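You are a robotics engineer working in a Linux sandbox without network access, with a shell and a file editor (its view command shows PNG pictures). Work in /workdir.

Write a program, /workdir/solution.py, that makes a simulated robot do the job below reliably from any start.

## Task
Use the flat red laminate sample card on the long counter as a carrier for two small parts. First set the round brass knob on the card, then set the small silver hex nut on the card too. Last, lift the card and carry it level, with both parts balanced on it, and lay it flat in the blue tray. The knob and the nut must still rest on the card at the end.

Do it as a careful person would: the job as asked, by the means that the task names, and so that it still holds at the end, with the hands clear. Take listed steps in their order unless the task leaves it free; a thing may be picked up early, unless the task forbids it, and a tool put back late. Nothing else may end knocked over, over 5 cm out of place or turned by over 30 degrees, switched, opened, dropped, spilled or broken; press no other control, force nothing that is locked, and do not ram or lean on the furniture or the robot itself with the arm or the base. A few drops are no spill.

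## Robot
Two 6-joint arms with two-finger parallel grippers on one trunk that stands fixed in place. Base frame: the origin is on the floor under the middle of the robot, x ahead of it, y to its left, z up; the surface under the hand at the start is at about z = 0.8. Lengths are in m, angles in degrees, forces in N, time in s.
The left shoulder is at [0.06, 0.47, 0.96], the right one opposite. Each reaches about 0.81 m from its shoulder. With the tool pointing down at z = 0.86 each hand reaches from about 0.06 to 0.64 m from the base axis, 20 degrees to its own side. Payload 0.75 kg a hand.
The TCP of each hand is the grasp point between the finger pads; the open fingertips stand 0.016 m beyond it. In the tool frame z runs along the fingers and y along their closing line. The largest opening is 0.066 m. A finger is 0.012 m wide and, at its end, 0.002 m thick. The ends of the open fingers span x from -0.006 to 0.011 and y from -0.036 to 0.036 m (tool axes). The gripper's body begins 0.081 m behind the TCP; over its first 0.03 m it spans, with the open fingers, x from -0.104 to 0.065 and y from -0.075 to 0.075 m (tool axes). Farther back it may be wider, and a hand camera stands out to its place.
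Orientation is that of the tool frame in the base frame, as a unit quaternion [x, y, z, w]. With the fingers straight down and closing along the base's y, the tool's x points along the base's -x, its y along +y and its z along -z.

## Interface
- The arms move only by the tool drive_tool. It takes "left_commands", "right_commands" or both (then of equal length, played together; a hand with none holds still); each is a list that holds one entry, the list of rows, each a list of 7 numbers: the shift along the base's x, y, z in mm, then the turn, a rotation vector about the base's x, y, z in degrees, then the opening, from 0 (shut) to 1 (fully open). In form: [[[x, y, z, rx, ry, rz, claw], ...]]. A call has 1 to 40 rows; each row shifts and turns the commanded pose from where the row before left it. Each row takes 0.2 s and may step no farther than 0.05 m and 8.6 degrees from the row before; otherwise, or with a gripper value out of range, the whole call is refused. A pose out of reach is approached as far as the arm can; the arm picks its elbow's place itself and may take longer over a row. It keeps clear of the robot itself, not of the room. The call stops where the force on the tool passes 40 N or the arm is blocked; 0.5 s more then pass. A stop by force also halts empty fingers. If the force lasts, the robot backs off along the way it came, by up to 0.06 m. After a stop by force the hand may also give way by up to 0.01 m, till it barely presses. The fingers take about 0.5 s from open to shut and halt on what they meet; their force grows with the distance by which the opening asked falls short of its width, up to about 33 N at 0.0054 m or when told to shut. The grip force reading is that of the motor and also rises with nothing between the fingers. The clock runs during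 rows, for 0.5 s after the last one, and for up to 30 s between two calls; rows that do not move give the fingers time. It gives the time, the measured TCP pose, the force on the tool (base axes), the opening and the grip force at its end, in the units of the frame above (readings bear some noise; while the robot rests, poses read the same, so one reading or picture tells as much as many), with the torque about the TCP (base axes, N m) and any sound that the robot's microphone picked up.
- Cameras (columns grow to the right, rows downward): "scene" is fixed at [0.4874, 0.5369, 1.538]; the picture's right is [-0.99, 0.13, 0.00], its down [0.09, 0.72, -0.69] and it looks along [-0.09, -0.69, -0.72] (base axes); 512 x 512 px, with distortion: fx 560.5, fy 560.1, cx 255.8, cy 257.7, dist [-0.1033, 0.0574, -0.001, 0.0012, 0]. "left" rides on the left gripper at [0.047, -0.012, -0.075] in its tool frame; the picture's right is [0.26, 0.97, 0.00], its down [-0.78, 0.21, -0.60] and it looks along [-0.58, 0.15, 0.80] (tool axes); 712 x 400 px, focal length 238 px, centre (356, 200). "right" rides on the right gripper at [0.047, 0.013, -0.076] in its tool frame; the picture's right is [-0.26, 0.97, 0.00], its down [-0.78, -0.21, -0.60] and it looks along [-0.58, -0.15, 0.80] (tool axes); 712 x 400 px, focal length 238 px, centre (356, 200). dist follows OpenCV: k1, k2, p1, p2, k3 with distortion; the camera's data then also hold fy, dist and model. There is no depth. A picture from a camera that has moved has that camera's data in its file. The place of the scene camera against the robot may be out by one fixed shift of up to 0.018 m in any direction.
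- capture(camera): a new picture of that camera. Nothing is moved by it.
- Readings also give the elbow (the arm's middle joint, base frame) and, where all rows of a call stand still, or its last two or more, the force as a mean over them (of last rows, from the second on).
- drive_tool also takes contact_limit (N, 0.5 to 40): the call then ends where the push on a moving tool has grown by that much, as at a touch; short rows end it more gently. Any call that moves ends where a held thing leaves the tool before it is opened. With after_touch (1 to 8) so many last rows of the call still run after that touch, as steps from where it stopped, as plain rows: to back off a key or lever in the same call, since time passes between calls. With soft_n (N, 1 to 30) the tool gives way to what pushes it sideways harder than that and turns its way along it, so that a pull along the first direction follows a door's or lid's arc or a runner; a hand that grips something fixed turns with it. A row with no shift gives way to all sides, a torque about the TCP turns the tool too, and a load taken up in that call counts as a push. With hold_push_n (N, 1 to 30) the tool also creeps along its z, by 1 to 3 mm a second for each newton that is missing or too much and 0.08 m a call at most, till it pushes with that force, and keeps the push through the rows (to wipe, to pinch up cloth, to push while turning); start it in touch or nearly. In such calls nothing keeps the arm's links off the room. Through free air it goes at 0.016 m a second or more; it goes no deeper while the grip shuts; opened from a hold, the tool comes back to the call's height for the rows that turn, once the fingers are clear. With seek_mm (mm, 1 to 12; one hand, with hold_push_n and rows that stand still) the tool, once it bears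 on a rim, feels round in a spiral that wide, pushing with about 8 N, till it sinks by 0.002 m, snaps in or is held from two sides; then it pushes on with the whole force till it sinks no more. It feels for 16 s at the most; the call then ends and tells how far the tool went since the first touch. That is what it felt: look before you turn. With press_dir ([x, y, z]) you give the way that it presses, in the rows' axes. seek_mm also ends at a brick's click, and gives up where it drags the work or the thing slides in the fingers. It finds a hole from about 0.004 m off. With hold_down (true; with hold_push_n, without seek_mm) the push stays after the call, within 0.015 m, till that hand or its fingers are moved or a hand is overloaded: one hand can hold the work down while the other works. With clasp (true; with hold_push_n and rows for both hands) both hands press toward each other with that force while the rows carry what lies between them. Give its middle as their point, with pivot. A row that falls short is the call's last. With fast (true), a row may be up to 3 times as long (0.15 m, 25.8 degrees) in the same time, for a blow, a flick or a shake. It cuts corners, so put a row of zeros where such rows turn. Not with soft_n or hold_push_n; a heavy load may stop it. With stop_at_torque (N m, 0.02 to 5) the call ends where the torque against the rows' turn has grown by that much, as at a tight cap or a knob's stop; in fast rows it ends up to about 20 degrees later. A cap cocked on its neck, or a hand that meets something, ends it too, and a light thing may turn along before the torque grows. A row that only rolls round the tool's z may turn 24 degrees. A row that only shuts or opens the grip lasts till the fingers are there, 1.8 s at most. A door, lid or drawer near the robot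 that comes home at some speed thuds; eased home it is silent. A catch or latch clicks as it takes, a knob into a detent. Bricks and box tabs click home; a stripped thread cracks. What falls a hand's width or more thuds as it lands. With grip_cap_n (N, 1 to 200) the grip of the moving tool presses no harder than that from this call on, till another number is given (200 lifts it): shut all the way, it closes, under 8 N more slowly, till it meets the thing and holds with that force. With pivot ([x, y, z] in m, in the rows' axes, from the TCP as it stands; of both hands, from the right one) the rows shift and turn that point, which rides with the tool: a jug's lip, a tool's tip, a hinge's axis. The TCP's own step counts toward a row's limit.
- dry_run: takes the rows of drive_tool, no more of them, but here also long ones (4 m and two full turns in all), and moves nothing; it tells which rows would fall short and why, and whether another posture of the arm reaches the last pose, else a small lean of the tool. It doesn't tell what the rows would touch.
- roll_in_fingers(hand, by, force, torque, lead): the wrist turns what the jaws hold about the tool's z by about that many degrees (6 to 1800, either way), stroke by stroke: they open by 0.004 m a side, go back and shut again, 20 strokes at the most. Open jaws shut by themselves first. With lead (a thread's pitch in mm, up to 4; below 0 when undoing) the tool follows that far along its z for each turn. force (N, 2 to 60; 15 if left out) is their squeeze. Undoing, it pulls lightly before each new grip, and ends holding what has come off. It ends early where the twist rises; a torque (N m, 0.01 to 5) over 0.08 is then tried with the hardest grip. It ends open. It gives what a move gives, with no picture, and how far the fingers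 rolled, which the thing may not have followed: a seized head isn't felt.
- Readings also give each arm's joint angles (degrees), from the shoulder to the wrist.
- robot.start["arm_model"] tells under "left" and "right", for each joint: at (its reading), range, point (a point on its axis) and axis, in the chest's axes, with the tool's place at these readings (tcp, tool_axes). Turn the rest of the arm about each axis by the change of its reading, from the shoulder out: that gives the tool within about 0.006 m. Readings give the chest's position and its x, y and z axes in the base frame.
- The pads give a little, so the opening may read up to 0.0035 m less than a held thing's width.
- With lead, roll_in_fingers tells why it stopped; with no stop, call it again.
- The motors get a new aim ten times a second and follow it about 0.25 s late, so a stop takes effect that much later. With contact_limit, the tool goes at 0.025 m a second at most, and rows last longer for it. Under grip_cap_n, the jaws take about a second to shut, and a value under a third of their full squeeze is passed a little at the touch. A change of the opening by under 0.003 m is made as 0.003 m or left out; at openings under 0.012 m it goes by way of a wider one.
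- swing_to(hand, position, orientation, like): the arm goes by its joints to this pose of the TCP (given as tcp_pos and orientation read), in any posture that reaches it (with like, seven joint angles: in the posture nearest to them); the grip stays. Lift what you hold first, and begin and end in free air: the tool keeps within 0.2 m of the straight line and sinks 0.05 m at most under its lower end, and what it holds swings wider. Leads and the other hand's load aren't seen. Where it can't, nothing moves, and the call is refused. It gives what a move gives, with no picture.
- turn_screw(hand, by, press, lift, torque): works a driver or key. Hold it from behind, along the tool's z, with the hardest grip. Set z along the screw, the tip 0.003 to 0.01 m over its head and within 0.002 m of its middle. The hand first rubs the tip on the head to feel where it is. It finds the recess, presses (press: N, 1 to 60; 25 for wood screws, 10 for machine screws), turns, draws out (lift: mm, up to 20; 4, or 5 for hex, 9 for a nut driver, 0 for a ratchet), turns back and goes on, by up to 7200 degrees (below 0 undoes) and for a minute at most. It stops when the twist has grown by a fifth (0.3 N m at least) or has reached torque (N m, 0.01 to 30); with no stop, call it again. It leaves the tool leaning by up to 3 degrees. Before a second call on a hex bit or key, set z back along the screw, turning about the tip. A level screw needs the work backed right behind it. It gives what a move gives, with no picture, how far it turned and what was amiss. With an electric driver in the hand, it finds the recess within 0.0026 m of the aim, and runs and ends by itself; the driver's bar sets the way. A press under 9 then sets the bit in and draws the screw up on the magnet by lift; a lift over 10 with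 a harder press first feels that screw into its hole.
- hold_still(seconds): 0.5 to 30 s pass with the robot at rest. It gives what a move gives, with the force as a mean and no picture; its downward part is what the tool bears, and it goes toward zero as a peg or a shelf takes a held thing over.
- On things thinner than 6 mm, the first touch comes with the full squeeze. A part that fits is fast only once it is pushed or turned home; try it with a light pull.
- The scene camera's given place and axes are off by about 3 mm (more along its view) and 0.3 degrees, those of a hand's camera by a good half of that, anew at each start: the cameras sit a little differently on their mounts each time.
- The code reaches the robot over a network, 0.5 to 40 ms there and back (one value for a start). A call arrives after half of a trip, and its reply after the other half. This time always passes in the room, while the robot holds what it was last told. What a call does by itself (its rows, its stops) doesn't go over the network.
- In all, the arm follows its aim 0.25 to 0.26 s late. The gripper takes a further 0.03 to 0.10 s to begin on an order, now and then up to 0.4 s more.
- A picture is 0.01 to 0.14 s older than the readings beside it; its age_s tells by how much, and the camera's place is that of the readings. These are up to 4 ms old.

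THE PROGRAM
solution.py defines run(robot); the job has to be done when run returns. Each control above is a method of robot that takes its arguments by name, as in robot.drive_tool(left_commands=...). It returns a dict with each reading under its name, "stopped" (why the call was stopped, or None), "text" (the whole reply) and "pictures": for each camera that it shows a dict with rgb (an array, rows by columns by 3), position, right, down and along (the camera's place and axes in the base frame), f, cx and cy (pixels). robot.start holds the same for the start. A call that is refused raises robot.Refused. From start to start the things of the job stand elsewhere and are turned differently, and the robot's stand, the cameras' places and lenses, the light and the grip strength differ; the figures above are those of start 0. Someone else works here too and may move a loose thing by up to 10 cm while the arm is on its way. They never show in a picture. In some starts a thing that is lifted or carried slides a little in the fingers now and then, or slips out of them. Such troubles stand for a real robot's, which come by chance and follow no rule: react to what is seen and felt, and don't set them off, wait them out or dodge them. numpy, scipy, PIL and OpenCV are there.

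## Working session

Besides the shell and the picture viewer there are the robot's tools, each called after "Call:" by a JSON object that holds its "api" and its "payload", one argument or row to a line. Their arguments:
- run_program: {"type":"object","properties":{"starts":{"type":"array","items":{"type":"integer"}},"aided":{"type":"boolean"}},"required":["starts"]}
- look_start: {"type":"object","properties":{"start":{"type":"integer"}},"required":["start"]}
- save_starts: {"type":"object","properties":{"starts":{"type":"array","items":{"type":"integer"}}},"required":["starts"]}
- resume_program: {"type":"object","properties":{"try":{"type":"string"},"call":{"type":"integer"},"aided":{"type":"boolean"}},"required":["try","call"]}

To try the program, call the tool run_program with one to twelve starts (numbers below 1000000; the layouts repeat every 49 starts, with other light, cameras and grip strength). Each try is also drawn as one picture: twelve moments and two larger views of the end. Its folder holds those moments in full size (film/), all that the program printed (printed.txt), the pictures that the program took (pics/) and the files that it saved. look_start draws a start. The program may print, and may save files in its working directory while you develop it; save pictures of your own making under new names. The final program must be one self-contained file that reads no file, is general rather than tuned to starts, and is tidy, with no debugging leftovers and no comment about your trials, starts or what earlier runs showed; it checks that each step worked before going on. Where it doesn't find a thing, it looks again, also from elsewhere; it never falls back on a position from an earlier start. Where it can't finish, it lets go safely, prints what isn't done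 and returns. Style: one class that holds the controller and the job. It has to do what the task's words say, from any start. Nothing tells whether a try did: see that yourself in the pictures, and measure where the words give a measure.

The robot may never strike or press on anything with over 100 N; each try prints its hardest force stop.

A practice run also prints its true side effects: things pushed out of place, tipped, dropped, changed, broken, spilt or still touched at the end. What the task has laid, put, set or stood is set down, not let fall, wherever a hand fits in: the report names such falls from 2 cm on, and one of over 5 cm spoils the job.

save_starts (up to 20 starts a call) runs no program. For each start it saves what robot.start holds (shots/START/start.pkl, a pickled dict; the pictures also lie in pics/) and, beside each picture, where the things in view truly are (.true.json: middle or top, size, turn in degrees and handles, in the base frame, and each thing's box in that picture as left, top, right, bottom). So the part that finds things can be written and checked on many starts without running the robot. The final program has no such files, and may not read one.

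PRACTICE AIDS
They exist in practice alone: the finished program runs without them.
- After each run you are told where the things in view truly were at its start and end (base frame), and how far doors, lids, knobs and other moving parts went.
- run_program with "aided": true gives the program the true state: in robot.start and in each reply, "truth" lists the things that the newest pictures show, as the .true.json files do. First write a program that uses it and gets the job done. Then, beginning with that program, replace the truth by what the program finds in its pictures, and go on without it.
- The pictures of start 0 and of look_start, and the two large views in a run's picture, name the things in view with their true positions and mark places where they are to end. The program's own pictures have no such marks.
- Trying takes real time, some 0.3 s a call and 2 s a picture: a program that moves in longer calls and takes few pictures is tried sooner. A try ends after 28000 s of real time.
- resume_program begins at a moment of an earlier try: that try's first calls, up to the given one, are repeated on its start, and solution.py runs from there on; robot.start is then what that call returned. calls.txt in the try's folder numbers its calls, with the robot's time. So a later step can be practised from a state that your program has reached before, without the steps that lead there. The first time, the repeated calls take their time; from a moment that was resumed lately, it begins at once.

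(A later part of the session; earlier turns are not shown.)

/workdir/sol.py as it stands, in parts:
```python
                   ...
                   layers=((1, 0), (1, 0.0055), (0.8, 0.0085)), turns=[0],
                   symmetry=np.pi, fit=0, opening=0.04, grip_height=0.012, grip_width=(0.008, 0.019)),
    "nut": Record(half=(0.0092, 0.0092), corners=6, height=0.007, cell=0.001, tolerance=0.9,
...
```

View /workdir/runs/007_start3/film.png

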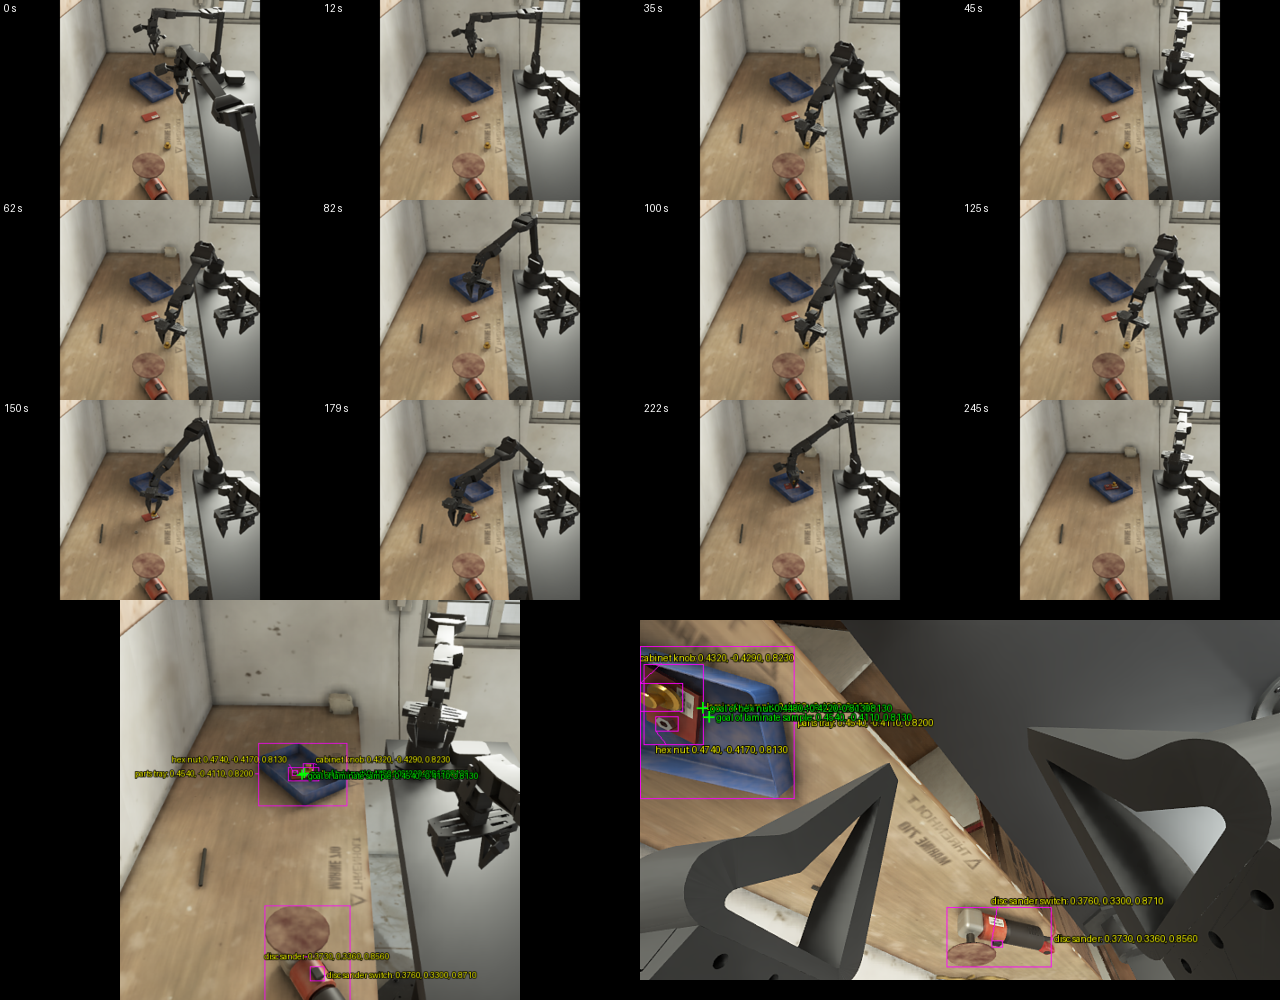

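```bash
cd /workdir && sed -n 300,642p sol.py
```

```text
    @staticmethod
    def chroma(rgb):
        """Redness, yellowness and brightness, as logarithms that shade does not change."""
        level = np.log(cv2.GaussianBlur(np.float32(rgb), (0, 0), 0.8) + 4)
        return np.dstack([level[..., 0] - level[..., 1], level[..., 1] - level[..., 2],
                          level[..., 1]])

    @staticmethod
    def plane(xs, ys, height):
        return np.stack(np.meshgrid(xs, ys, height), -1)[:, :, 0]

    def counter_colour(self, picture):
        """The commonest warm colour where the counter is; all others are judged against it."""
        grid = self.plane(np.linspace(0.35, 0.75, 40), np.linspace(-0.4, 0.4, 60), COUNTER)
        seen = self.sample(self.chroma(picture["rgb"]),
                           self.project(self.camera_model(picture), grid)).reshape(-1, 3)
        seen = seen[(seen[:, 2] > 3.9) & (np.abs(seen[:, 0] - seen[:, 1]) < 0.3), :2]
        seen = seen[seen.sum(1) > np.percentile(seen.sum(1), 90) - 0.15]
        return np.r_[np.median(seen, 0), 0]

    def look(self, camera):
        picture = self.robot.capture(camera=camera)["pictures"][camera]
        view = self.camera_model(picture)
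        view.rgb, view.arm = np.float32(picture["rgb"]), self.arms.get(camera)
        red, yellow, view.level = np.moveaxis(self.chroma(view.rgb) - self.colours[camera], -1, 0)
        view.warmth = red + yellow
        view.masks = {
            "counter": (view.warmth > -0.2) & (np.abs(red - yellow) < 0.13) & (view.level > 3.7),
            "card": (red - yellow > 0.19) & (red > 0) & (view.level > 3),
            "knob": (yellow > 0.3) & (yellow - red > 0.2),
            "tray": view.warmth < -0.5}
        if view.arm:
            arm = view.arm
            turn = view.axes @ arm.lens_axes.T
            view.joints = self.inverse(arm, view.position - turn @ arm.lens_position, turn,
                                       arm.joints)
            if arm.lens_shift is None:
                arm.lens_shift = self.lens_shift(view)
            self.aim(view, arm.zeros)
        else:
            view.position[:2] += self.scene_shift
        return view

    def aim(self, view, zeros):
        """Puts a hand's camera where it is if the joints' zeros are these."""
        arm = view.arm
        position, turn, _ = self.forward(arm, view.joints + zeros)
        view.position = position + turn @ (arm.lens_position + arm.lens_shift)
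        view.axes = turn @ arm.lens_axes

    @staticmethod
    def solve(misfit, state, prior, information, tolerance):
        """Robust least squares with a prior. Returns the state, its information and the misfits."""
        for _ in range(4):
            errors = misfit(state)
            slopes = np.transpose([misfit(state + 1e-5 * unit) - errors
                                   for unit in np.eye(len(state))]) / 1e-5
            weights = 1 / (1 + (errors / tolerance) ** 2) ** 2
            weights *= min(1, 16 / max(weights.sum(), 1)) / (0.5 * tolerance) ** 2
            total = information + slopes.T @ (slopes * weights[:, None])
            state = state - np.linalg.solve(
                total, slopes.T @ (weights * errors) + information @ (state - prior))
        return state, total, misfit(state)

    def lens_shift(self, view):
        """How the camera sits on its mount, from where it sees the outline of the fingers."""
        arm = view.arm
        lens = Record(**{**vars(view), "position": arm.lens_position, "axes": arm.lens_axes})
        finger = FINGER + [0, self.reading[arm.hand + "_width"] / 2, 0]
        points = np.array([np.linspace(*(finger[i:i + 2] * [1, side, 1]), 18)[3:-3]
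                           for side in (-1, 1) for i in (0, 2, 3)])
        shift = np.zeros(3)
        for reach in (12, 6, 3):
            pixels = self.project(lens, points - shift)
            along = pixels[:, -1:] - pixels[:, :1]
            normals = along[..., ::-1] * [1, -1] / np.linalg.norm(along, axis=-1, keepdims=True)
            steps = np.arange(-reach, reach + 0.1, 0.25)
            lines = pixels[:, :, None] + steps[:, None] * normals[:, :, None]
            levels = self.sample(view.level, lines.reshape(-1, len(steps), 2))
            contrast = np.abs(levels[:, 4:] - levels[:, :-4])
            found = pixels + steps[2 + contrast.argmax(1)].reshape(6, -1, 1) * normals
            clear = contrast.max(1) > 0.15

            def misfit(state):
                return ((self.project(lens, points - state) - found) * normals).sum(-1).ravel()[clear]

            shift = self.solve(misfit, shift, np.zeros(3), np.eye(3) / 0.002 ** 2, reach / 3)[0]
        return shift

    # ---------------------------------------------------------------- finding things

    @staticmethod
    def footprint(name):
        shape = SHAPES[name]
        if shape.corners == 4:
            return np.array([[1, 1], [-1, 1], [-1, -1], [1, -1]]) * shape.half
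        angles = np.arange(shape.corners) * 2 * np.pi / shape.corners
        return np.c_[np.cos(angles), np.sin(angles)] * shape.half

    @staticmethod
    def turned(points, angle):
        x, y, cos, sin = points[..., 0], points[..., 1], np.cos(angle), np.sin(angle)
        return np.stack([cos * x - sin * y, sin * x + cos * y], -1)

    def local(self, thing, points):
        return self.turned(points - thing.xy, -thing.yaw)

    def inset(self, thing, points):
        """How far these places lie inside the thing's footprint; negative outside it."""
        shape, local = SHAPES[thing.name], self.local(thing, points)
        if shape.corners == 4:
            return (shape.half - np.abs(local)).min(-1)
        return shape.half[0] - np.linalg.norm(local, axis=-1)

    def support(self, name, xy):
        """The height of what a thing lies on at this place."""
        card, tray = self.things.get("card"), self.things.get("tray")
        if name in PARTS and card and self.inset(card, xy) > 0:
            return card.base + SHAPES["card"].height
        if name != "tray" and tray and self.inset(tray, xy) > 0:
            return COUNTER + TRAY_FLOOR
        return COUNTER

    @staticmethod
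    def evidence(view, name):
        """1 where the picture shows the thing's colour, -1 where it shows a surface under it."""
        under = {"tray": [], "card": ["tray"]}.get(name, ["tray", "card"]) + ["counter"]
        bare = np.any([view.masks[surface] for surface in under], 0)
        return np.where(view.masks.get(name, False), 1.0, -1.0 * bare)

    def outline(self, thing, place):
        """Points of the thing's visible body when it lies at place, which is x, y and yaw."""
        flat = self.turned(self.footprint(thing.name), place[2])
        return np.vstack([np.c_[place[:2] + scale * flat, np.full(len(flat), thing.base + height)]
                          for scale, height in SHAPES[thing.name].layers])

    def silhouette_scores(self, view, guess, grid):
        """For each yaw, how well the thing's colour fills its silhouette and ends around it."""
        shape = SHAPES[guess.name]
        evidence = self.sample(self.evidence(view, guess.name), self.project(view, grid))
        margin = 0.4 * min(shape.half) / shape.cell
        for yaw in shape.turns:
            rays = self.outline(guess, np.r_[guess.xy, yaw]) - view.position
            shadow = view.position + rays * (grid[0, 0, 2] - view.position[2]) / rays[:, 2:]
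            corners = (shadow[:, :2] - guess.xy) / shape.cell
            size = int(np.abs(corners).max() + margin + 2)
            outside = np.ones((2 * size + 1, 2 * size + 1), np.uint8)
            cv2.fillConvexPoly(outside, cv2.convexHull(np.int32(16 * (corners + size))), 0, shift=4)
            gap = cv2.distanceTransform(outside, cv2.DIST_L2, 3)
            inside, band = gap == 0, (gap > 0.2 * margin) & (gap < margin)
            kernel = inside / inside.sum() - band / band.sum()
            yield yaw, cv2.filter2D(evidence, -1, kernel, borderType=cv2.BORDER_CONSTANT)

    def ring_scores(self, view, grid):
        """How much each place looks like a dark hole in an even, grey ring on a bare surface."""
        layers = np.dstack([np.log(view.rgb[..., 1] + 4), view.warmth, -self.evidence(view, "nut")])
        top = cv2.GaussianBlur(self.sample(layers, self.project(view, grid)), (0, 0), 0.9)
        compass = self.turned(np.array([1, 0]), np.arange(8) * np.pi / 4) / SHAPES["nut"].cell
        ring, band = (np.array([np.roll(top, np.int32(np.round(radius * way)), (0, 1))
                                for way in compass]) for radius in (0.0059, 0.014))
        level, warmth, _ = np.moveaxis(ring.mean(0), -1, 0)
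        around = np.median(band[..., :2], 0)
        score = (np.minimum((ring[..., 0].min(0) - top[..., 0]) / 0.7, 1)
                 + np.minimum(np.abs(around[..., 1] - warmth) / 0.24, 0.5) + band[..., 2].mean(0)
                 - 3 * np.maximum(ring[..., 0].std(0) - 0.1, 0)
                 - 2 * np.maximum(around[..., 0] - level - 0.7, 0)
                 - 2 * np.maximum(np.abs(warmth + 0.2) - 0.25, 0))
        yield 0, cv2.GaussianBlur(score, (0, 0), 0.5) - 1.3

    def hexagon_yaw(self, view, nut):
        """Where the nut's corners point, from how its colour ends around its top."""
        angles = np.arange(72) * 5 * DEG
        spokes = np.linspace(0.006, 0.011, 11)[:, None, None] * np.c_[np.cos(angles), np.sin(angles)]
        points = np.dstack([nut.xy + spokes, np.full((11, 72), nut.base + SHAPES["nut"].height)])
        colours = self.sample(view.rgb, self.project(view, points))
        unlike = np.linalg.norm(colours - np.median(colours[0], 0), axis=-1)
        reach = -(unlike / (unlike[-3:].mean(0) + 5)).clip(0, 1).sum(0)
        return np.angle(reach @ np.exp(6j * angles)) / 6

    def search(self, view, name, centre, radius, pull):
        """The best match for the thing in a top view; pull favours places near the centre."""
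        shape = SHAPES[name]
        thing = Record(name=name, xy=centre, base=self.support(name, centre) if pull else COUNTER,
                       score=-np.inf)
        ticks = np.arange(-radius, radius, shape.cell)
        grid = self.plane(centre[0] + ticks, centre[1] + ticks,
                          thing.base + np.mean(shape.layers, 0)[1])
        bias = (-pull * np.minimum(np.linalg.norm(grid[..., :2] - centre, axis=-1), 0.1)
                - 2 * (np.abs(grid[..., 0] - 0.53) > 0.29))
        for yaw, score in (self.ring_scores(view, grid) if name == "nut"
                           else self.silhouette_scores(view, Record(**vars(thing)), grid)):
            peak = np.unravel_index((score + bias).argmax(), score.shape)
            if score[peak] + bias[peak] > thing.score:
                thing.xy, thing.yaw, thing.score = grid[peak][:2], yaw, score[peak] + bias[peak]
        thing.base = self.support(name, thing.xy)
        return thing

    def edges(self, view, thing, place, reach):
        """Looks for the thing's edge across its expected silhouette. Returns, for each edge
        found, the mix of outline points that it belongs to, its pixel and its normal."""
        pixels = self.project(view, self.outline(thing, place))
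        hull = cv2.convexHull(np.float32(pixels), returnPoints=False).ravel()
        sides = pixels[np.roll(hull, -1)] - pixels[hull]
        lengths = np.linalg.norm(sides, axis=1)
        along = np.interp(np.linspace(0, lengths.sum(), EDGE_SAMPLES, endpoint=False),
                          np.r_[0, np.cumsum(lengths)], np.arange(len(hull) + 1))
        side, share, unit = along.astype(int), along[:, None] % 1, np.eye(len(pixels))
        mix = unit[hull[side]] * (1 - share) + unit[np.roll(hull, -1)[side]] * share
        normals = (sides[:, ::-1] * [1, -1] / lengths[:, None])[side]
        steps = np.linspace(-reach, reach, 25)
        lines = (mix @ pixels)[:, None] + steps[:, None] * normals[:, None]
        colour = self.sample(view.rgb, lines)
        if thing.name != "nut":
            colour /= colour.sum(-1, keepdims=True) + 12
        inner, outer = colour[:, :3].mean(1), colour[:, -3:].mean(1)
        contrast = np.linalg.norm(inner - outer, axis=1) + 1e-6
        if thing.name == "nut":
            valid = 2 * np.linalg.norm(inner - np.median(inner, 0), axis=1) + 8 < contrast
        else:
            kind = self.sample(self.evidence(view, thing.name), lines)
            valid = (kind[:, :3].mean(1) > 0.6) & (kind[:, -3:].mean(1) < -0.6)
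        cover = np.einsum("psc,pc->ps", colour - outer[:, None], inner - outer) / contrast[:, None] ** 2
        offsets = (cover.clip(-0.2, 1.2) - 0.5).sum(1) * (steps[1] - steps[0])
        return mix[valid], (mix @ pixels + offsets[:, None] * normals)[valid], normals[valid]

    def refine(self, view, thing):
        """Fits the thing's silhouette and returns whether it fits. A hand's camera sees from it
        how high and how level it truly is, so that arm's joint zeros are fitted along."""
        arm = view.arm
        if thing.name == "nut":
            thing.yaw = self.hexagon_yaw(view, thing)
        prior = np.r_[thing.xy, thing.yaw, 0, arm.zeros if arm else []]
        information = np.diag(1 / np.array([0.03, 0.03, 0.3, 0.35]) ** 2)
        if arm:
            information = block_diag(information, np.linalg.inv(arm.spread))
        size = min(SHAPES[thing.name].half) * view.focal[0] / np.linalg.norm(
            view.position - np.r_[thing.xy, thing.base])
        state, thing.cover = prior, 0
        for share in (0.25, 0.2, 0.1, 0, 0):
            reach = max(share * size, min(4, 0.25 * size), 2)
            mix, found, normals = self.edges(view, thing, state[:3], reach)
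            if len(mix) < 12:
                break

            def misfit(trial):
                if arm:
                    self.aim(view, trial[4:])
                expected = mix @ self.project(view, self.outline(thing, trial[:3]))
                return ((expected - found) * normals).sum(1) + trial[3]

            tolerance = max(SHAPES[thing.name].tolerance, share * size / 2)
            state, total, errors = self.solve(misfit, state, prior, information, tolerance)
            thing.cover = np.sum(np.abs(errors) < tolerance) / EDGE_SAMPLES
        change = state - prior
        thing.surprise = change[4:] @ information[4:, 4:] @ change[4:]
        fits = thing.cover > 0.2
        if fits:
            thing.xy, thing.yaw = state[:2], state[2]
            if arm:
                arm.zeros, arm.spread = state[4:], np.linalg.inv(total)[4:, 4:]
        if arm:
            self.aim(view, arm.zeros)
        return fits

    def find(self, view, name):
        """Looks for the thing in a view, near its known place or else anywhere, and notes it."""
        known = self.things.get(name)
        if known:
            thing = self.search(view, name, known.xy, 0.14 + 1.5 * SHAPES[name].half[0], 1)
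        else:
            thing = self.search(view, name, np.array([0.5, -0.1]), 0.52, 0)
        thing.cover = thing.surprise = 0
        if thing.score < 0.6 or (view.arm or name not in PARTS) and not self.refine(view, thing):
            return None
        self.things[name] = thing
        return thing

    # ---------------------------------------------------------------- looking around

    def survey(self):
        """Finds all things anew: with the scene camera, then with the hands for any it misses."""
        for arm in self.arms.values():
            self.park(arm)
        view = self.look("scene")
        self.things = {}
        for name in ("tray", "card") + PARTS:
            self.find(view, name)
        for hand, x, y in SWEEP:
            missing = [name for name in ("tray", "card") + PARTS if name not in self.things]
            if not missing:
                return
            arm = self.arms[hand]
            self.travel(arm, self.facing(arm, np.array([x, y])), TRAVEL)
            view = self.look(hand)
            for name in missing:
                self.find(view, name)
        for name in missing:
            if name not in self.things:
                raise RuntimeError(f"the {name} is nowhere to be seen")

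    def facing(self, arm, xy):
        """A comfortable pose from which to look at a place on the counter."""
        away = xy - arm.shoulder[:2]
        tilt = np.interp(np.linalg.norm(away), [0.45, 0.7], [0, 35 * DEG])
        return np.r_[xy, COUNTER, np.arctan2(away[1], away[0]), tilt]

    def align_scene(self):
        """Shifts the scene camera so that it sees the tray where the nearer hand sees it."""
        arm = self.nearest_arm(self.things["tray"].xy)
        pose = self.facing(arm, self.things["tray"].xy)
        pose[:2] -= self.turned(np.array([0.04, 0]), pose[3])
        self.travel(arm, pose, 0.22)
        near = self.find(self.look(arm.hand), "tray")
        self.park(arm)
        far = self.find(self.look("scene"), "tray")
        if near and far and np.linalg.norm(near.xy - far.xy) < 0.08:
            self.scene_shift += near.xy - far.xy
            for thing in self.things.values():
                thing.xy = thing.xy + self.scene_shift

    def nearest_arm(self, xy):
        return min(self.arms.values(), key=lambda arm: np.linalg.norm(arm.shoulder[:2] - xy))

    def spot(self, arm, name):
        """Measures the thing with the hand's camera; returns the view and how far it had moved."""
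        before, view = self.things[name].xy, self.look(arm.hand)
        if not self.find(view, name):
            raise RuntimeError(f"the {name} is not where it was")
        return view, np.linalg.norm(self.things[name].xy - before)

    def inspect(self, arm, heading, tilt):
        """Looks at the whole card: where it is, which end is plain and what rests on it."""
        for _ in range(3):
            card = self.things["card"]
            self.travel(arm, np.r_[card.xy, card.base, heading, tilt], FAR_LOOK)
            view, moved = self.spot(arm, "card")
            if moved < 0.02:
                break
        card = self.things["card"]
        top = self.plane(np.linspace(-0.04, 0.04, 20), np.linspace(-0.025, 0.025, 12), 0)
        top = np.dstack([card.xy + self.turned(top, card.yaw), top[..., 2] + card.base + 0.006])
        red = self.sample(view.masks["card"], self.project(view, top)).mean(0)
```

```bash
cd /workdir && sed -i 's/grip_height=0.012, grip_width=(0.008, 0.019)/grip_height=0.016, grip_width=(0.008, 0.019)/' sol.py && cat sol.py dev.py > solution.py
```

```text
(no output)
```

Call:
{"api": "run_program", "payload": {
  "starts": [0,1,2,9,10,15,18,19,21,23,25,44],
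  "aided": true
}}

```text
start 0: the program ran to its end; ended at 264 s after 159 calls; force stops 0; side effects: nut doesn't lie flat; picture: runs/008_start0/film.png
truly, at the start (base frame, m): cabinet knob middle [0.406, 0.182, 0.813], turned -100.0 degrees; laminate sample middle [0.421, -0.024, 0.803], turned 12.0 degrees; hex nut middle [0.626, 0.072, 0.803], turned -150.0 degrees; parts tray middle [0.625, -0.299, 0.82], turned 95.0 degrees; disc sander switch middle [0.426, 0.38, 0.871], slid to -0.0 (shut 0.0, open 0.012); disc sander middle [0.423, 0.386, 0.856], turned -58.0 degrees; masonry bit middle [0.72, 0.049, 0.805], turned -82.0 degrees
truly, at the end (base frame, m): cabinet knob middle [0.434, -0.019, 0.819], turned -103.0 degrees; laminate sample middle [0.421, -0.024, 0.803], turned 12.0 degrees; hex nut middle [0.368, -0.017, 0.807], turned -95.0 degrees; parts tray middle [0.625, -0.299, 0.82], turned 95.0 degrees; disc sander switch middle [0.426, 0.38, 0.871], slid to -0.0 (shut 0.0, open 0.012); disc sander middle [0.423, 0.386, 0.856], turned -58.0 degrees
truly, parts that move: disc sander switch slides from 0 (shut) to 12 (open) mm: -0 at the start, -0 to -0 on the way, -0 at the end
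-12.6 895.7][-30.  25.] e[ 0.1 -0.   1.1][0.2 0.1] F[-8.2 12.4  1.9] w29.7 
  146 see l card ok=True [427.2 -21.4] y13 b0.800 s1.23 c0.51 x0.1 err[6.2 2.6] z[ 0.1 -0.1 -1.   0.3 -0.2 -0.1]
  146 see l knob ok=True [444.5 -16.9] y2 b0.806 s1.30 c0.38 x0.1 err[10.5  2.1] z[ 0.1 -0.1 -1.   0.3 -0.2 -0.2]
Looking again: the nut is not to be seen on the card.
  147 t240 l go [399.5  -4.9 942.5][-30.  25.] e[-2.1 -4.4  3.1][-0.2  0.3] F[ 1.1 -0.4 -8.3] w29.7 
  148 t244 l go [ 120.  220. 1020.][-70.   0.] e[1.9 3.5 1. ][ 0.6 -1. ] F[  4.5 -12.8   3.5] w29.7 
  149 see s tray ok=True [ 628.  -317.8] y95 b0.800 s1.87 c0.88 x0.0 err[  3.  -18.8] 
  149 see s card ok=True [419.7 -35. ] y11 b0.800 s1.53 c0.70 x0.0 err[ -1.3 -11. ] 
TRANSFER nut None card[421. -24. 803.]y12t0 knob[434. -19. 819.]y-103t0 nut[368. -17. 807.]y-95t25
  150 t248 r go [373.5 -61.7 962.7][30. 25.] e[-1.7 -4.3 -6.6][-0.3 -1. ] F[-10.  -13.6  -2.8] w12.0 
  151 t250 r go [392.5 -50.7 895.7][30. 25.] e[-2.6 -4.2 -5.4][ 0.3 -0.5] F[-1.1  0.4  4.6] w12.0 
  152 see r card ok=True [438.1 -29.8] y10 b0.800 s1.32 c0.68 x0.4 err[17.1 -5.8] z[ 0.6  0.1 -0.  -5.  -2.5 -1.5]
  152 see r knob ok=True [456.  -23.1] y2 b0.806 s1.11 c0.38 x0.1 err[22.  -4.1] z[ 0.6  0.1 -0.  -5.1 -2.5 -1.5]
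  152 see r nut ok=True [381.6 -24.9] y2 b0.800 s1.17 c0.29 x0.0 err[13.6 -7.9] z[ 0.6  0.1 -0.  -5.1 -2.5 -1.5]
  after card[421. -24. 803.]y12t0 knob[434. -19. 819.]y-103t0 nut[368. -17. 807.]y-95t25
TRANSFER nut None card[421. -24. 803.]y12t0 knob[434. -19. 819.]y-103t0 nut[368. -17. 807.]y-95t25
  153 t251 r go [379.2 -58.4 942.5][30. 25.] e[0.2 7.8 6.3][0.8 1.7] F[-1.5 -1.5 -9.2] w12.0 
  154 t254 r go [ 120. -220. 1020.][70.  0.] e[1.5 1.2 6.2][-0.5 -0.1] F[ 5.5 12.5  3.8] w12.0 
  155 t258 l go [391.9  -3.1 962.7][-30.  25.] e[ 0.1 -3.7 -2.3][-0.6  0.1] F[-11.2  18.1  -4.8] w29.7 
  156 t259 l go [410.9 -14.1 895.7][-30.  25.] e[-2.1  3.8 -1.8][ 0.  -0.3] F[-10.9  16.6   0.8] w29.7 
  157 see l card ok=True [428.4 -20.4] y13 b0.800 s1.32 c0.59 x0.1 err[7.4 3.6] z[ 0.1 -0.1 -1.  -0.  -0.1 -0.2]
  157 see l knob ok=True [446.2 -16.6] y6 b0.806 s1.26 c0.42 x0.1 err[12.2  2.4] z[ 0.1 -0.1 -1.  -0.  -0.2 -0.3]
  after card[421. -24. 803.]y12t0 knob[434. -19. 819.]y-103t0 nut[368. -17. 807.]y-95t25
  158 t261 l go [397.7  -6.4 942.5][-30.  25.] e[-2.5 -5.3  4.3][-0.4  0.8] F[ 1.9 -1.4 -9. ] w29.7 
  159 t264 l go [ 120.  220. 1020.][-70.   0.] e[ 1.6  5.3 -0.4][ 0.4 -1.5] F[  3.9 -12.5   3.8] w29.7 
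Not done.
calls 159

start 1: the program ran to its end; ended at 398 s after 222 calls; force stops 0; side effects: none; picture: runs/008_start1/film.png
truly, at the start (base frame, m): cabinet knob middle [0.386, 0.177, 0.813], turned 17.0 degrees; laminate sample middle [0.494, -0.005, 0.803], turned -6.0 degrees; hex nut middle [0.603, 0.077, 0.803], turned 160.0 degrees; parts tray middle [0.485, -0.318, 0.82], turned -102.0 degrees; disc sander switch middle [0.376, 0.43, 0.871], slid to -0.0 (shut 0.0, open 0.012); disc sander middle [0.373, 0.436, 0.856], turned -58.0 degrees; masonry bit middle [0.67, 0.099, 0.805], turned -82.0 degrees
truly, at the end (base frame, m): cabinet knob middle [0.509, -0.006, 0.819], turned -28.0 degrees; laminate sample middle [0.494, -0.005, 0.803], turned -6.0 degrees; hex nut middle [0.624, 0.005, 0.803], turned 162.0 degrees; parts tray middle [0.485, -0.318, 0.82], turned -102.0 degrees; disc sander switch middle [0.376, 0.43, 0.871], slid to -0.0 (shut 0.0, open 0.012); disc sander middle [0.373, 0.436, 0.856], turned -58.0 degrees
truly, parts that move: disc sander switch slides from 0 (shut) to 12 (open) mm: -0 at the start, -0 to -0 on the way, -0 at the end
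-90.  45.] e[ 1.2  1.4 -2.1][ 0.4 -0.2] F[ 15.5 -10.9  -3.2] w33.7 
  206 t368 l go [568.1 104.6 934.6][-60.  45.] e[ 0.8 -0.1  5. ][-0.5  0.8] F[-13.6   7.3   0.7] w33.7 
  207 t370 l go [589.9  66.9 879.2][-60.  45.] e[-0.5  1.1 -1.4][-0.3  0.1] F[-17.2  11.9   3. ] w33.7 
  208 see l nut ok=True [617.2 -20.5] y12 b0.800 s1.16 c0.88 x0.1 err[ -6.8 -25.5] z[-0.7  0.5 -1.6  6.7  0.2 -0.4]
  GRIP w33.7 f0.0 card[494.  -5. 803.]y-6t0 knob[509.  -6. 819.]y-28t0 nut[624.   5. 803.]y162t0
Looking again: the nut is out of the left arm's reach.
  209 t372 l go [563.1 113.2 947.3][-60.  45.] e[-2.3  0.5  1.1][-1.1  0.1] F[ 18.4 -10.8  -3.4] w33.7 
  210 t376 l go [ 120.  220. 1020.][-70.   0.] e[-2.  -5.7  4.6][1.2 1. ] F[ 1.8 -0.4 -9.9] w33.7 
  211 see s tray ok=True [ 480.6 -313.4] y78 b0.800 s1.93 c0.99 x0.0 err[-4.4  4.6] 
  211 see s card ok=True [490.6   4. ] y174 b0.800 s1.59 c0.78 x0.0 err[-3.4  9. ] 
TRANSFER nut None card[494.  -5. 803.]y-6t0 knob[509.  -6. 819.]y-28t0 nut[624.   5. 803.]y162t0
  212 t384 l go [490.6 109.7 934.6][-90.  45.] e[-5.9 -0.3 -5.9][-0.8 -0.8] F[-17.1   8.3  -0.9] w33.7 
  213 t386 l go [490.6  66.2 879.2][-90.  45.] e[-2.4 -3.2  0.3][-0.6 -0. ] F[-11.1   7.4   2.8] w33.7 
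  214 see l card ok=True [485.9 -29.3] y174 b0.800 s1.59 c0.82 x0.2 err[ -8.1 -24.3] z[-0.7  0.4 -1.6  6.4  0.5 -0.1]
  215 t387 l go [485.9  32.9 879.2][-90.  45.] e[-0.3  4.4 -5.9][ 0.3 -1.4] F[-10.    8.2   2.8] w33.7 
  216 see l card ok=True [485.9 -27.9] y174 b0.800 s1.60 c0.84 x0.1 err[ -8.1 -22.9] z[-0.7  0.4 -1.6  6.5  0.4 -0.1]
  216 see l knob ok=True [503.  -38.2] y4 b0.806 s1.38 c0.38 x0.1 err[ -6.  -32.2] z[-0.7  0.4 -1.6  6.6  0.4 -0.1]
TAKE nut left cost 3.7
  217 t389 l go [485.9  86.4 947.3][-90.  45.] e[ 5.5  1.2 -1.1][ 0.1 -0.1] F[ 17.9 -11.4  -2.9] w33.7 
  218 t391 l go [568.1 104.6 934.6][-60.  45.] e[-0.5 -1.1  6. ][-0.4  0.3] F[-16.8   9.1   0. ] w33.7 
  219 t392 l go [589.9  66.9 879.2][-60.  45.] e[-2.5  0.6 -2. ][-0.1 -0. ] F[-18.2  12.    1.4] w33.7 
  220 see l nut ok=True [617.5 -19.6] y11 b0.800 s1.16 c0.87 x0.2 err[ -6.5 -24.6] z[-0.6  0.4 -1.6  6.5  0.2 -0.3]
  GRIP w33.7 f0.2 card[494.  -5. 803.]y-6t0 knob[509.  -6. 819.]y-28t0 nut[624.   5. 803.]y162t0
Looking again: the nut is out of the left arm's reach.
  221 t394 l go [563.1 113.2 947.3][-60.  45.] e[0.6 1.2 2.3][-0.8  0.5] F[ 17.9 -11.1  -2.4] w33.7 
  222 t398 l go [ 120.  220. 1020.][-70.   0.] e[-0.3 -7.8  6.4][0.7 1.4] F[ 1.2  0.5 -9.6] w33.7 
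Not done.
calls 222

start 2: the program ran to its end; ended at 195 s after 139 calls; force stops 0; side effects: none; picture: runs/008_start2/film.png
truly, at the start (base frame, m): cabinet knob middle [0.447, 0.057, 0.813], turned 144.0 degrees; laminate sample middle [0.557, 0.023, 0.803], turned 36.0 degrees; hex nut middle [0.605, -0.079, 0.803], turned 71.0 degrees; parts tray middle [0.43, -0.203, 0.82], turned 168.0 degrees; disc sander middle [0.423, 0.386, 0.856], turned -58.0 degrees; masonry bit middle [0.72, 0.049, 0.805], turned -82.0 degrees
truly, at the end (base frame, m): cabinet knob middle [0.445, -0.204, 0.823], turned 144.0 degrees; laminate sample middle [0.427, -0.205, 0.807], turned 16.0 degrees; hex nut middle [0.4, -0.213, 0.813], turned 79.0 degrees; parts tray middle [0.43, -0.198, 0.82], turned 168.0 degrees; disc sander switch middle [0.426, 0.38, 0.871], slid to -0.0 (shut 0.0, open 0.012); disc sander middle [0.423, 0.386, 0.856], turned -58.0 degrees
truly, parts that move: disc sander switch slides from 0 (shut) to 12 (open) mm: -0 at the start, -0 to -0 on the way, -0 at the end
 3.6 5.5][-0.3  0.4] F[11.4 19.9 -3. ] w53.8 card[386. -51. 859.]y3t0
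  122 t171 r go [401.  -96.8 853. ][ 6.4 10. ] e[-0.3  0.1  1.5][-0.2 -0.2] F[12.3 15.8 -3.5] w53.8 card[ 398. -105.  855.]y7t0
  123 t173 r go [ 415.5 -147.1  853. ][10.7 10. ] e[ 0.6 -0.3  0.7][0.3 0. ] F[12.7 13.  -3.5] w53.8 card[ 413. -157.  855.]y12t0
  124 t175 r go [ 430.1 -197.5  853. ][15. 10.] e[-0.9  0.3  0.4][-0.3 -0.3] F[12.9 10.6 -3.5] w53.8 card[ 426. -207.  854.]y16t1
  125 see s tray ok=True [ 430.  -197.2] y168 b0.800 s1.42 c0.62 x0.0 err[0.  5.8] 
  126 t177 r go [ 430.  -197.2  818. ][15. 10.] e[-0.7  0.8  0.8][ 0.7 -0.1] F[1.8 2.3 4.7] w53.8 card[ 426. -207.  820.]y17t1
  127 t178 r go [ 430.  -197.2  813. ][15. 10.] e[-0.7 -0.8 -0.6][ 0.7 -0.1] F[2.3 1.9 4.8] w53.8 card[ 426. -208.  813.]y17t1
  128 t179 r tc [ 430.  -197.2  811. ][15. 10.] e[ 0.6 -1.  -0.5][-0.   0.2] F[-2.  -3.   2.6] w53.8 card[ 427. -208.  811.]y16t1
  129 t180 r tc [ 430.  -197.2  809. ][15. 10.] e[ 0.8 -0.7 -0.3][-0.   0.2] F[-1.5 -2.6  4.6] w53.8 card[ 427. -208.  810.]y16t1
  130 t181 r tc [ 430.  -197.2  807. ][15. 10.] e[ 0.9 -0.9 -0.4][-0.   0.4] F[2.3 1.3 5.5] w53.8 card[ 427. -208.  808.]y16t0
  131 t182 r tc [ 430.  -197.2  805. ][15. 10.] e[ 1.  -0.8  1.1][-0.   0.4] F[-2.  -2.5  8.2] w53.8 card[ 427. -208.  807.]y16t0
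  132 t183 r tc [ 430.  -197.2  803. ][15. 10.] e[ 1.1 -0.7  3.1][-0.   0.4] F[-3.8 -3.3  9.4] w53.8 card[ 427. -208.  807.]y16t0
  TOUCH 2.1 card[ 427. -208.  807.]y16t0 knob[ 445. -207.  823.]y144t0 nut[ 400. -216.  814.]y79t0
  134 t188 r go [ 430.  -197.2  836.1][15. 10.] e[ 0.  -1.1 -1.2][-0.1  0.2] F[-0.5 -0.4 -8.8] w66.0 
  135 t190 r go [ 424.4 -198.7  942.2][15. 10.] e[1.6 0.3 2.2][-0.3  0.1] F[-0.3 -1.2 -8. ] w66.0 
  after card[ 427. -205.  807.]y16t0 knob[ 445. -204.  823.]y144t0 nut[ 400. -213.  813.]y79t0
  136 t191 r go [ 414.2 -202.4  904.6][15. 10.] e[1.2 0.  1. ][-0.1 -0. ] F[1.6 0.7 6.2] w66.0 
  137 see r card ok=True [ 422.6 -192.9] y15 b0.804 s1.50 c0.80 x1.0 err[-4.4 12.1] z[-0.3 -0.3  0.2  3.5  0.2  0.4]
  137 see r knob ok=True [ 441.4 -191.9] y-10 b0.810 s1.48 c0.53 x0.0 err[-3.6 12.1] z[-0.3 -0.3  0.2  3.6  0.2  0.3]
  137 see r nut ok=True [ 394.1 -201.1] y-11 b0.810 s1.19 c0.93 x0.0 err[-5.9 11.9] z[-0.3 -0.2  0.2  3.7  0.2  0.4]
  138 t192 r go [ 412.3 -202.9  940.7][15. 10.] e[-1.   0.5 -1.2][ 0.5 -0. ] F[-0.3 -0.1 -8. ] w66.0 
  139 t195 r go [ 120. -220. 1020.][70.  0.] e[1.3 3.5 6.4][-0.4  0.2] F[ 3.2  6.6 -0.7] w66.0 
Done.
calls 139

start 9: the program ran to its end; ended at 222 s after 157 calls; force stops 0; side effects: none; picture: runs/008_start9/film.png
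truly, at the start (base frame, m): cabinet knob middle [0.435, -0.011, 0.813], turned -95.0 degrees; laminate sample middle [0.551, 0.032, 0.803], turned -125.0 degrees; hex nut middle [0.57, -0.057, 0.803], turned 166.0 degrees; parts tray middle [0.494, -0.312, 0.82], turned 94.0 degrees; disc sander switch middle [0.376, 0.38, 0.871], slid to -0.0 (shut 0.0, open 0.012); disc sander middle [0.373, 0.386, 0.856], turned -58.0 degrees; masonry bit middle [0.67, 0.049, 0.805], turned -82.0 degrees
truly, at the end (base frame, m): cabinet knob middle [0.477, -0.321, 0.823], turned -160.0 degrees; laminate sample middle [0.486, -0.309, 0.807], turned -135.0 degrees; hex nut middle [0.51, -0.293, 0.813], turned 180.0 degrees; parts tray middle [0.493, -0.311, 0.82], turned 94.0 degrees; disc sander switch middle [0.376, 0.38, 0.871], slid to -0.0 (shut 0.0, open 0.012); disc sander middle [0.373, 0.386, 0.856], turned -58.0 degrees
truly, parts that move: disc sander switch slides from 0 (shut) to 12 (open) mm: -0 at the start, -0 to -0 on the way, -0 at the end
  -3.5] w53.8 card[ 402. -166.  856.]y-100t1
  140 t199 r go [ 442.9 -223.   853. ][67.8  5. ] e[ 1.4 -1.8  1.5][0.2 0.3] F[17.  11.2 -2.6] w53.8 card[ 432. -217.  856.]y-112t1
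  141 t200 r go [ 469.3 -270.9  853. ][56.4  5. ] e[-0.1 -0.1 -0.4][-0.1  0. ] F[ 7.1  5.2 -6.5] w53.8 card[ 458. -263.  855.]y-124t0
  142 t202 r go [ 495.7 -318.7  853. ][45.  5.] e[-2.7 -0.3 -3.1][ 0.3 -0.3] F[-15.7  -3.7   0.9] w53.8 card[ 483. -310.  850.]y-135t6
  143 see s tray ok=True [ 495.5 -318.5] y94 b0.800 s1.09 c0.43 x0.0 err[ 1.5 -6.5] 
  144 t204 r go [ 495.5 -318.5  818. ][45.  5.] e[1.7 1.7 0.9][-0.1  0.5] F[4.1 1.9 4.3] w53.8 card[ 487. -308.  819.]y-136t6
  145 t205 r go [ 495.5 -318.5  813. ][45.  5.] e[ 0.4 -1.   0.2][-0.6 -0.1] F[4.7 1.  6.2] w53.8 card[ 486. -311.  813.]y-136t6
  146 t206 r tc [ 495.5 -318.5  811. ][45.  5.] e[ 0.9 -0.9  0.5][-0.2  0.1] F[5.5 0.7 7. ] w53.8 card[ 486. -311.  812.]y-136t6
  147 t207 r tc [ 495.5 -318.5  809. ][45.  5.] e[ 1.  -0.7  2. ][-0.1  0.3] F[3.6 0.7 9.5] w53.8 card[ 486. -310.  811.]y-136t5
  148 t208 r tc [ 495.5 -318.5  807. ][45.  5.] e[ 2.1 -0.1  1.7][0.2 0.2] F[-17.2  -6.1   3.1] w53.8 card[ 487. -310.  809.]y-135t3
  149 t209 r tc [ 495.5 -318.5  805. ][45.  5.] e[2.1 0.1 2.9][0.3 0.3] F[ 0.6 -0.7  5.9] w53.8 card[ 487. -310.  808.]y-135t1
  150 t210 r tc [ 495.5 -318.5  803. ][45.  5.] e[ 2.  -0.1  3.6][0.4 0.2] F[ 1.4 -0.8  9.8] w53.8 card[ 487. -310.  807.]y-135t0
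  TOUCH 2.6 card[ 487. -310.  807.]y-135t0 knob[ 479. -322.  823.]y-160t0 nut[ 511. -294.  814.]y-180t0
  152 t214 r go [ 495.5 -318.5  836.6][45.  5.] e[1.7 1.3 1.1][-0.1  0.5] F[-0.9  0.1 -9.4] w63.7 
  153 t216 r go [ 497.9 -316.1  941.1][45.  5.] e[ 0.4 -1.6 -0.5][-0.2 -0.2] F[-1.7 -0.5 -8.4] w63.7 
  after card[ 486. -309.  807.]y-135t0 knob[ 477. -321.  823.]y-160t0 nut[ 510. -293.  813.]y180t0
  154 t217 r go [ 501.4 -314.8  904.7][45.  5.] e[ 0.3 -1.3  1.6][-0.2 -0.2] F[4.3 0.2 6.1] w63.7 
  155 see r card ok=True [ 498.  -314.1] y45 b0.804 s1.32 c0.70 x0.3 err[12.  -5.1] z[ 0.4  0.3 -0.5 -3.4 -2.7  0.6]
  155 see r knob ok=True [ 490.7 -327.1] y3 b0.810 s1.46 c0.48 x0.2 err[13.7 -6.1] z[ 0.4  0.3 -0.6 -3.4 -2.6  0.6]
  155 see r nut ok=True [ 522.6 -298.8] y-30 b0.810 s1.16 c1.00 x0.0 err[12.6 -5.8] z[ 0.4  0.3 -0.6 -3.5 -2.5  0.6]
  156 t219 r go [ 502.2 -314.   940.4][45.  5.] e[-0.1 -0.5 -0.7][-0.  0.] F[-1.7 -0.5 -9.1] w63.7 
  157 t222 r go [ 120. -220. 1020.][70.  0.] e[1.4 1.9 3.3][0.  0.9] F[  1.8  -0.2 -10.1] w63.7 
Done.
calls 157

start 10: the program ran to its end; ended at 225 s after 158 calls; force stops 0; side effects: none; picture: runs/008_start10/film.png
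truly, at the start (base frame, m): cabinet knob middle [0.347, 0.023, 0.813], turned 54.0 degrees; laminate sample middle [0.334, -0.079, 0.803], turned 28.0 degrees; hex nut middle [0.546, 0.003, 0.803], turned -76.0 degrees; parts tray middle [0.514, -0.244, 0.82], turned 74.0 degrees; masonry bit middle [0.67, 0.099, 0.805], turned -82.0 degrees; disc sander middle [0.373, 0.436, 0.856], turned -58.0 degrees
truly, at the end (base frame, m): cabinet knob middle [0.536, -0.229, 0.823], turned 56.0 degrees; laminate sample middle [0.53, -0.245, 0.807], turned 31.0 degrees; hex nut middle [0.504, -0.258, 0.813], turned -93.0 degrees; parts tray middle [0.516, -0.244, 0.82], turned 74.0 degrees; disc sander switch middle [0.376, 0.43, 0.871], slid to -0.0 (shut 0.0, open 0.012); disc sander middle [0.373, 0.436, 0.856], turned -58.0 degrees
truly, parts that move: disc sander switch slides from 0 (shut) to 12 (open) mm: -0 at the start, -0 to -0 on the way, -0 at the end
y29 b0.804 s1.31 c0.77 x0.1 err[-10.6   9.4] z[-0.5 -0.2 -0.2  4.9  2.4 -0.1]
  GRIP w53.8 f32.0 card[ 517. -260.  807.]y30t0 knob[ 523. -244.  823.]y55t0 nut[ 491. -272.  814.]y-94t0
  142 t202 r go [ 501.4 -254.3  853. ][28.6  0. ] e[ 0.2 -0.3 -0.9][-0.  -0.3] F[ 4.2  2.3 -9.5] w53.8 card[ 519. -261.  853.]y30t0
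  143 t203 r go [ 511.2 -238.6  853. ][30.  0.] e[-1.7 -1.1 -3.8][-0.1 -0.4] F[-19.4 -10.7  -0.3] w53.8 card[ 527. -246.  850.]y31t0
  144 see s tray ok=True [ 513.5 -240.9] y74 b0.800 s1.65 c0.88 x0.0 err[-3.5  6.1] 
  145 t205 r go [ 513.5 -240.9  818. ][30.  0.] e[1.2 1.5 3.2][0.1 0.1] F[4.4 2.6 5.6] w53.8 card[ 531. -246.  822.]y31t1
  146 t206 r go [ 513.5 -240.9  813. ][30.  0.] e[-0.5  0.6  0.1][0.1 0.2] F[3.8 3.  5.2] w53.8 card[ 530. -247.  814.]y31t1
  147 t207 r tc [ 513.5 -240.9  811. ][30.  0.] e[-0.9 -1.3 -2.4][ 0.2 -0.4] F[-18.6  -8.4   1. ] w53.8 card[ 530. -248.  810.]y31t0
  148 t208 r tc [ 513.5 -240.9  809. ][30.  0.] e[-0.6 -0.8 -0. ][ 0.2 -0.3] F[ 7.4  3.3 -7.3] w53.8 card[ 530. -248.  810.]y31t0
  149 t209 r tc [ 513.5 -240.9  807. ][30.  0.] e[-0.2 -0.9 -0.8][-0.3 -0.3] F[-3.6 -2.   4.1] w53.8 card[ 530. -248.  807.]y31t0
  150 t210 r tc [ 513.5 -240.9  805. ][30.  0.] e[-0.  -0.5  1.1][ 0.4 -0.1] F[-0.5 -0.1  7.5] w53.8 card[ 530. -247.  807.]y32t0
  151 t211 r tc [ 513.5 -240.9  803. ][30.  0.] e[ 0.1 -0.5  3. ][ 0.4 -0.1] F[ 6.7  3.4 11.2] w53.8 card[ 530. -247.  807.]y32t0
  TOUCH 2.0 card[ 530. -247.  807.]y32t0 knob[ 536. -231.  823.]y57t0 nut[ 506. -260.  814.]y-93t0
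  153 t216 r go [ 513.5 -240.9  836. ][30.  0.] e[0.6 0.6 1. ][0.  0.2] F[-0.3 -2.2 -9.3] w64.3 
  154 t218 r go [ 524.3 -234.6  940. ][30.  0.] e[ 1.5 -0.  -3.6][-0.1 -0.4] F[-23.9 -12.4  -5.5] w64.3 
  after card[ 530. -245.  807.]y31t0 knob[ 536. -229.  823.]y56t0 nut[ 504. -258.  813.]y-93t0
  155 t220 r go [ 528.7 -232.2  904. ][30.  0.] e[1.2 1.3 5.1][0.4 0.3] F[4.5 1.9 6.3] w64.3 
  156 see r card ok=True [ 515.5 -231.9] y30 b0.804 s1.34 c0.77 x0.1 err[-14.5  13.1] z[-0.5 -0.1 -0.2  5.1  2.5 -0.1]
  156 see r knob ok=True [ 522.1 -215.1] y-2 b0.810 s1.39 c0.59 x0.0 err[-13.9  13.9] z[-0.5 -0.1 -0.2  5.1  2.5 -0.1]
  156 see r nut ok=True [ 489.8 -243.8] y-4 b0.810 s1.13 c1.00 x0.0 err[-14.2  14.2] z[-0.5 -0.1 -0.2  5.1  2.5 -0.1]
  157 t221 r go [ 532.5 -230.   940. ][30.  0.] e[-0.1  0.5 -1.7][-0.2 -0.1] F[-25.3 -13.5  -6.6] w64.3 
  158 t225 r go [ 120. -220. 1020.][70.  0.] e[ 4.9 -0.5  4.6][-0.1  0.8] F[ 4.6 13.8  2.9] w64.3 
Done.
calls 158

start 15: the program ran to its end; ended at 196 s after 142 calls; force stops 0; side effects: none; picture: runs/008_start15/film.png
truly, at the start (base frame, m): cabinet knob middle [0.339, 0.133, 0.813], turned -140.0 degrees; laminate sample middle [0.508, 0.011, 0.803], turned -7.0 degrees; hex nut middle [0.472, 0.099, 0.803], turned -153.0 degrees; parts tray middle [0.545, -0.259, 0.82], turned 133.0 degrees; disc sander switch middle [0.376, 0.43, 0.871], slid to -0.0 (shut 0.0, open 0.012); disc sander middle [0.373, 0.436, 0.856], turned -58.0 degrees; masonry bit middle [0.67, 0.099, 0.805], turned -82.0 degrees
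truly, at the end (base frame, m): cabinet knob middle [0.557, -0.256, 0.823], turned -138.0 degrees; laminate sample middle [0.54, -0.259, 0.807], turned 13.0 degrees; hex nut middle [0.511, -0.265, 0.813], turned -122.0 degrees; parts tray middle [0.545, -0.259, 0.82], turned 133.0 degrees; disc sander switch middle [0.376, 0.43, 0.871], slid to -0.0 (shut 0.0, open 0.012); disc sander middle [0.373, 0.436, 0.856], turned -58.0 degrees
truly, parts that move: disc sander switch slides from 0 (shut) to 12 (open) mm: -0 at the start, -0 to -0 on the way, -0 at the end
.8 4.6][0.1 0.2] F[16.2 21.4 -2.6] w54.0 card[399. -56. 859.]y0t0
  125 t169 r go [ 442.3 -106.8  853. ][ 4.4 10. ] e[1.9 0.3 2.2][0.2 0.1] F[16.1 18.  -3.6] w54.0 card[ 434. -109.  853.]y3t3
  126 t171 r go [ 477.9 -156.3  853. ][ 7.9 10. ] e[ 0.3  1.1 -0.7][-0.3 -0.1] F[18.2 15.7 -4.1] w54.0 card[ 468. -158.  850.]y6t3
  127 t173 r go [ 513.5 -205.9  853. ][11.5 10. ] e[-0.7 -0.5 -5.1][-0.  -0.6] F[-17.7  -9.9  -0.4] w54.0 card[ 502. -209.  846.]y10t2
  128 t175 r go [ 549.1 -255.5  853. ][15. 10.] e[-1.6 -1.3  1. ][-0.1 -0. ] F[-17.   -7.3  -0.4] w54.0 card[ 537. -260.  852.]y13t2
  129 see s tray ok=True [ 548.9 -255.7] y132 b0.800 s1.68 c0.88 x0.0 err[3.9 3.3] 
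  130 t177 r go [ 548.9 -255.7  818. ][15. 10.] e[-2.3  0.9 -1.1][ 0.4 -0.5] F[4.2 0.8 5.5] w54.0 card[ 536. -258.  815.]y14t2
  131 t178 r go [ 548.9 -255.7  813. ][15. 10.] e[-0.5  0.8  0.1][0.4 0. ] F[ 2.  -0.3  5.4] w54.0 card[ 538. -258.  811.]y14t2
  132 t179 r tc [ 548.9 -255.7  811. ][15. 10.] e[ 0.5 -0.1  0.3][-0.1  0.1] F[-17.4  -9.    2.2] w54.0 card[ 539. -259.  809.]y13t2
  133 t180 r tc [ 548.9 -255.7  809. ][15. 10.] e[ 0.4 -0.4  0.5][-0.1 -0.1] F[-5.4 -3.2  5.1] w54.0 card[ 539. -259.  808.]y13t1
  134 t181 r tc [ 548.9 -255.7  807. ][15. 10.] e[ 0.9 -0.1  1.7][0. 0.] F[-0.5  0.9  8.2] w54.0 card[ 539. -259.  807.]y13t0
  135 t182 r tc [ 548.9 -255.7  805. ][15. 10.] e[1.7 0.2 3.5][0.  0.3] F[-1.5  0.9 10.2] w54.0 card[ 540. -259.  807.]y13t0
  TOUCH 4.5 card[ 540. -259.  807.]y13t0 knob[ 557. -256.  823.]y-138t0 nut[ 511. -265.  814.]y-122t0
  137 t187 r go [ 548.9 -255.7  838.5][15. 10.] e[4.3 0.5 5.9][-0.1  0.6] F[-0.3  0.  -8.6] w65.7 
  138 t189 r go [ 543.4 -257.2  942.1][15. 10.] e[ 0.3 -1.2  0.7][-0.3  0. ] F[ 0.7  0.4 -8.7] w65.7 
  after card[ 540. -259.  807.]y13t0 knob[ 557. -256.  823.]y-138t0 nut[ 511. -265.  813.]y-122t0
  139 t190 r go [ 533.7 -260.7  904.6][15. 10.] e[0.9 1.1 2.1][-0.1  0.2] F[22.1  8.9  0. ] w65.7 
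  140 see r card ok=True [ 542.6 -252.7] y15 b0.804 s1.47 c0.77 x0.7 err[2.6 6.3] z[ 0.  -0.1  0.1  0.4 -0.9 -0. ]
  140 see r knob ok=True [ 561.7 -249. ] y-6 b0.810 s1.48 c0.53 x0.0 err[4.7 7. ] z[ 0.1 -0.1  0.2  0.4 -0.9 -0.1]
  140 see r nut ok=True [ 513.7 -259.6] y30 b0.810 s1.19 c1.00 x0.0 err[2.7 5.4] z[ 0.1 -0.1  0.2  0.4 -0.9 -0.1]
  141 t192 r go [ 531.8 -261.2  940.7][15. 10.] e[-0.7  0.4 -0.2][0.1 0. ] F[-0.8  0.8 -9. ] w65.7 
  142 t196 r go [ 120. -220. 1020.][70.  0.] e[2.  0.2 6.8][-0.3  0.3] F[ 2.6  4.5 -5.4] w65.7 
Done.
calls 142

start 18: the program ran to its end; ended at 191 s after 131 calls; force stops 0; side effects: none; picture: runs/008_start18/film.png
truly, at the start (base frame, m): cabinet knob middle [0.337, 0.091, 0.813], turned -20.0 degrees; laminate sample middle [0.489, 0.068, 0.803], turned 180.0 degrees; hex nut middle [0.515, -0.033, 0.803], turned -62.0 degrees; parts tray middle [0.583, -0.243, 0.82], turned 99.0 degrees; disc sander middle [0.373, 0.386, 0.856], turned -58.0 degrees; masonry bit middle [0.67, 0.049, 0.805], turned -82.0 degrees
truly, at the end (base frame, m): cabinet knob middle [0.569, -0.251, 0.823], turned -16.0 degrees; laminate sample middle [0.582, -0.243, 0.807], turned -164.0 degrees; hex nut middle [0.608, -0.238, 0.813], turned -59.0 degrees; parts tray middle [0.583, -0.243, 0.82], turned 99.0 degrees; disc sander switch middle [0.376, 0.38, 0.871], slid to -0.0 (shut 0.0, open 0.012); disc sander middle [0.373, 0.386, 0.856], turned -58.0 degrees
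truly, parts that move: disc sander switch slides from 0 (shut) to 12 (open) mm: -0 at the start, -0 to -0 on the way, -0 at the end
[336. -13. 819.]y-32t0 nut[378. -11. 810.]y-76t0
  114 t162 r go [352.9 -15.3 853. ][-0.9 10. ] e[-0.5  1.2 -0.1][-0.7 -0.3] F[ 0.5  0.5 -9.8] w53.9 card[351.  -8. 853.]y180t1
  115 t164 r go [398.1 -62.9 853. ][ 2.3 10. ] e[0.1 1.1 5. ][0.3 0. ] F[13.8 19.9 -3.3] w53.9 card[397. -55. 858.]y-176t0
  116 t166 r go [ 443.3 -110.5  853. ][ 5.4 10. ] e[ 0.1  1.2 -0.5][0.1 0. ] F[11.  12.6 -5. ] w53.9 card[ 443. -102.  853.]y-173t0
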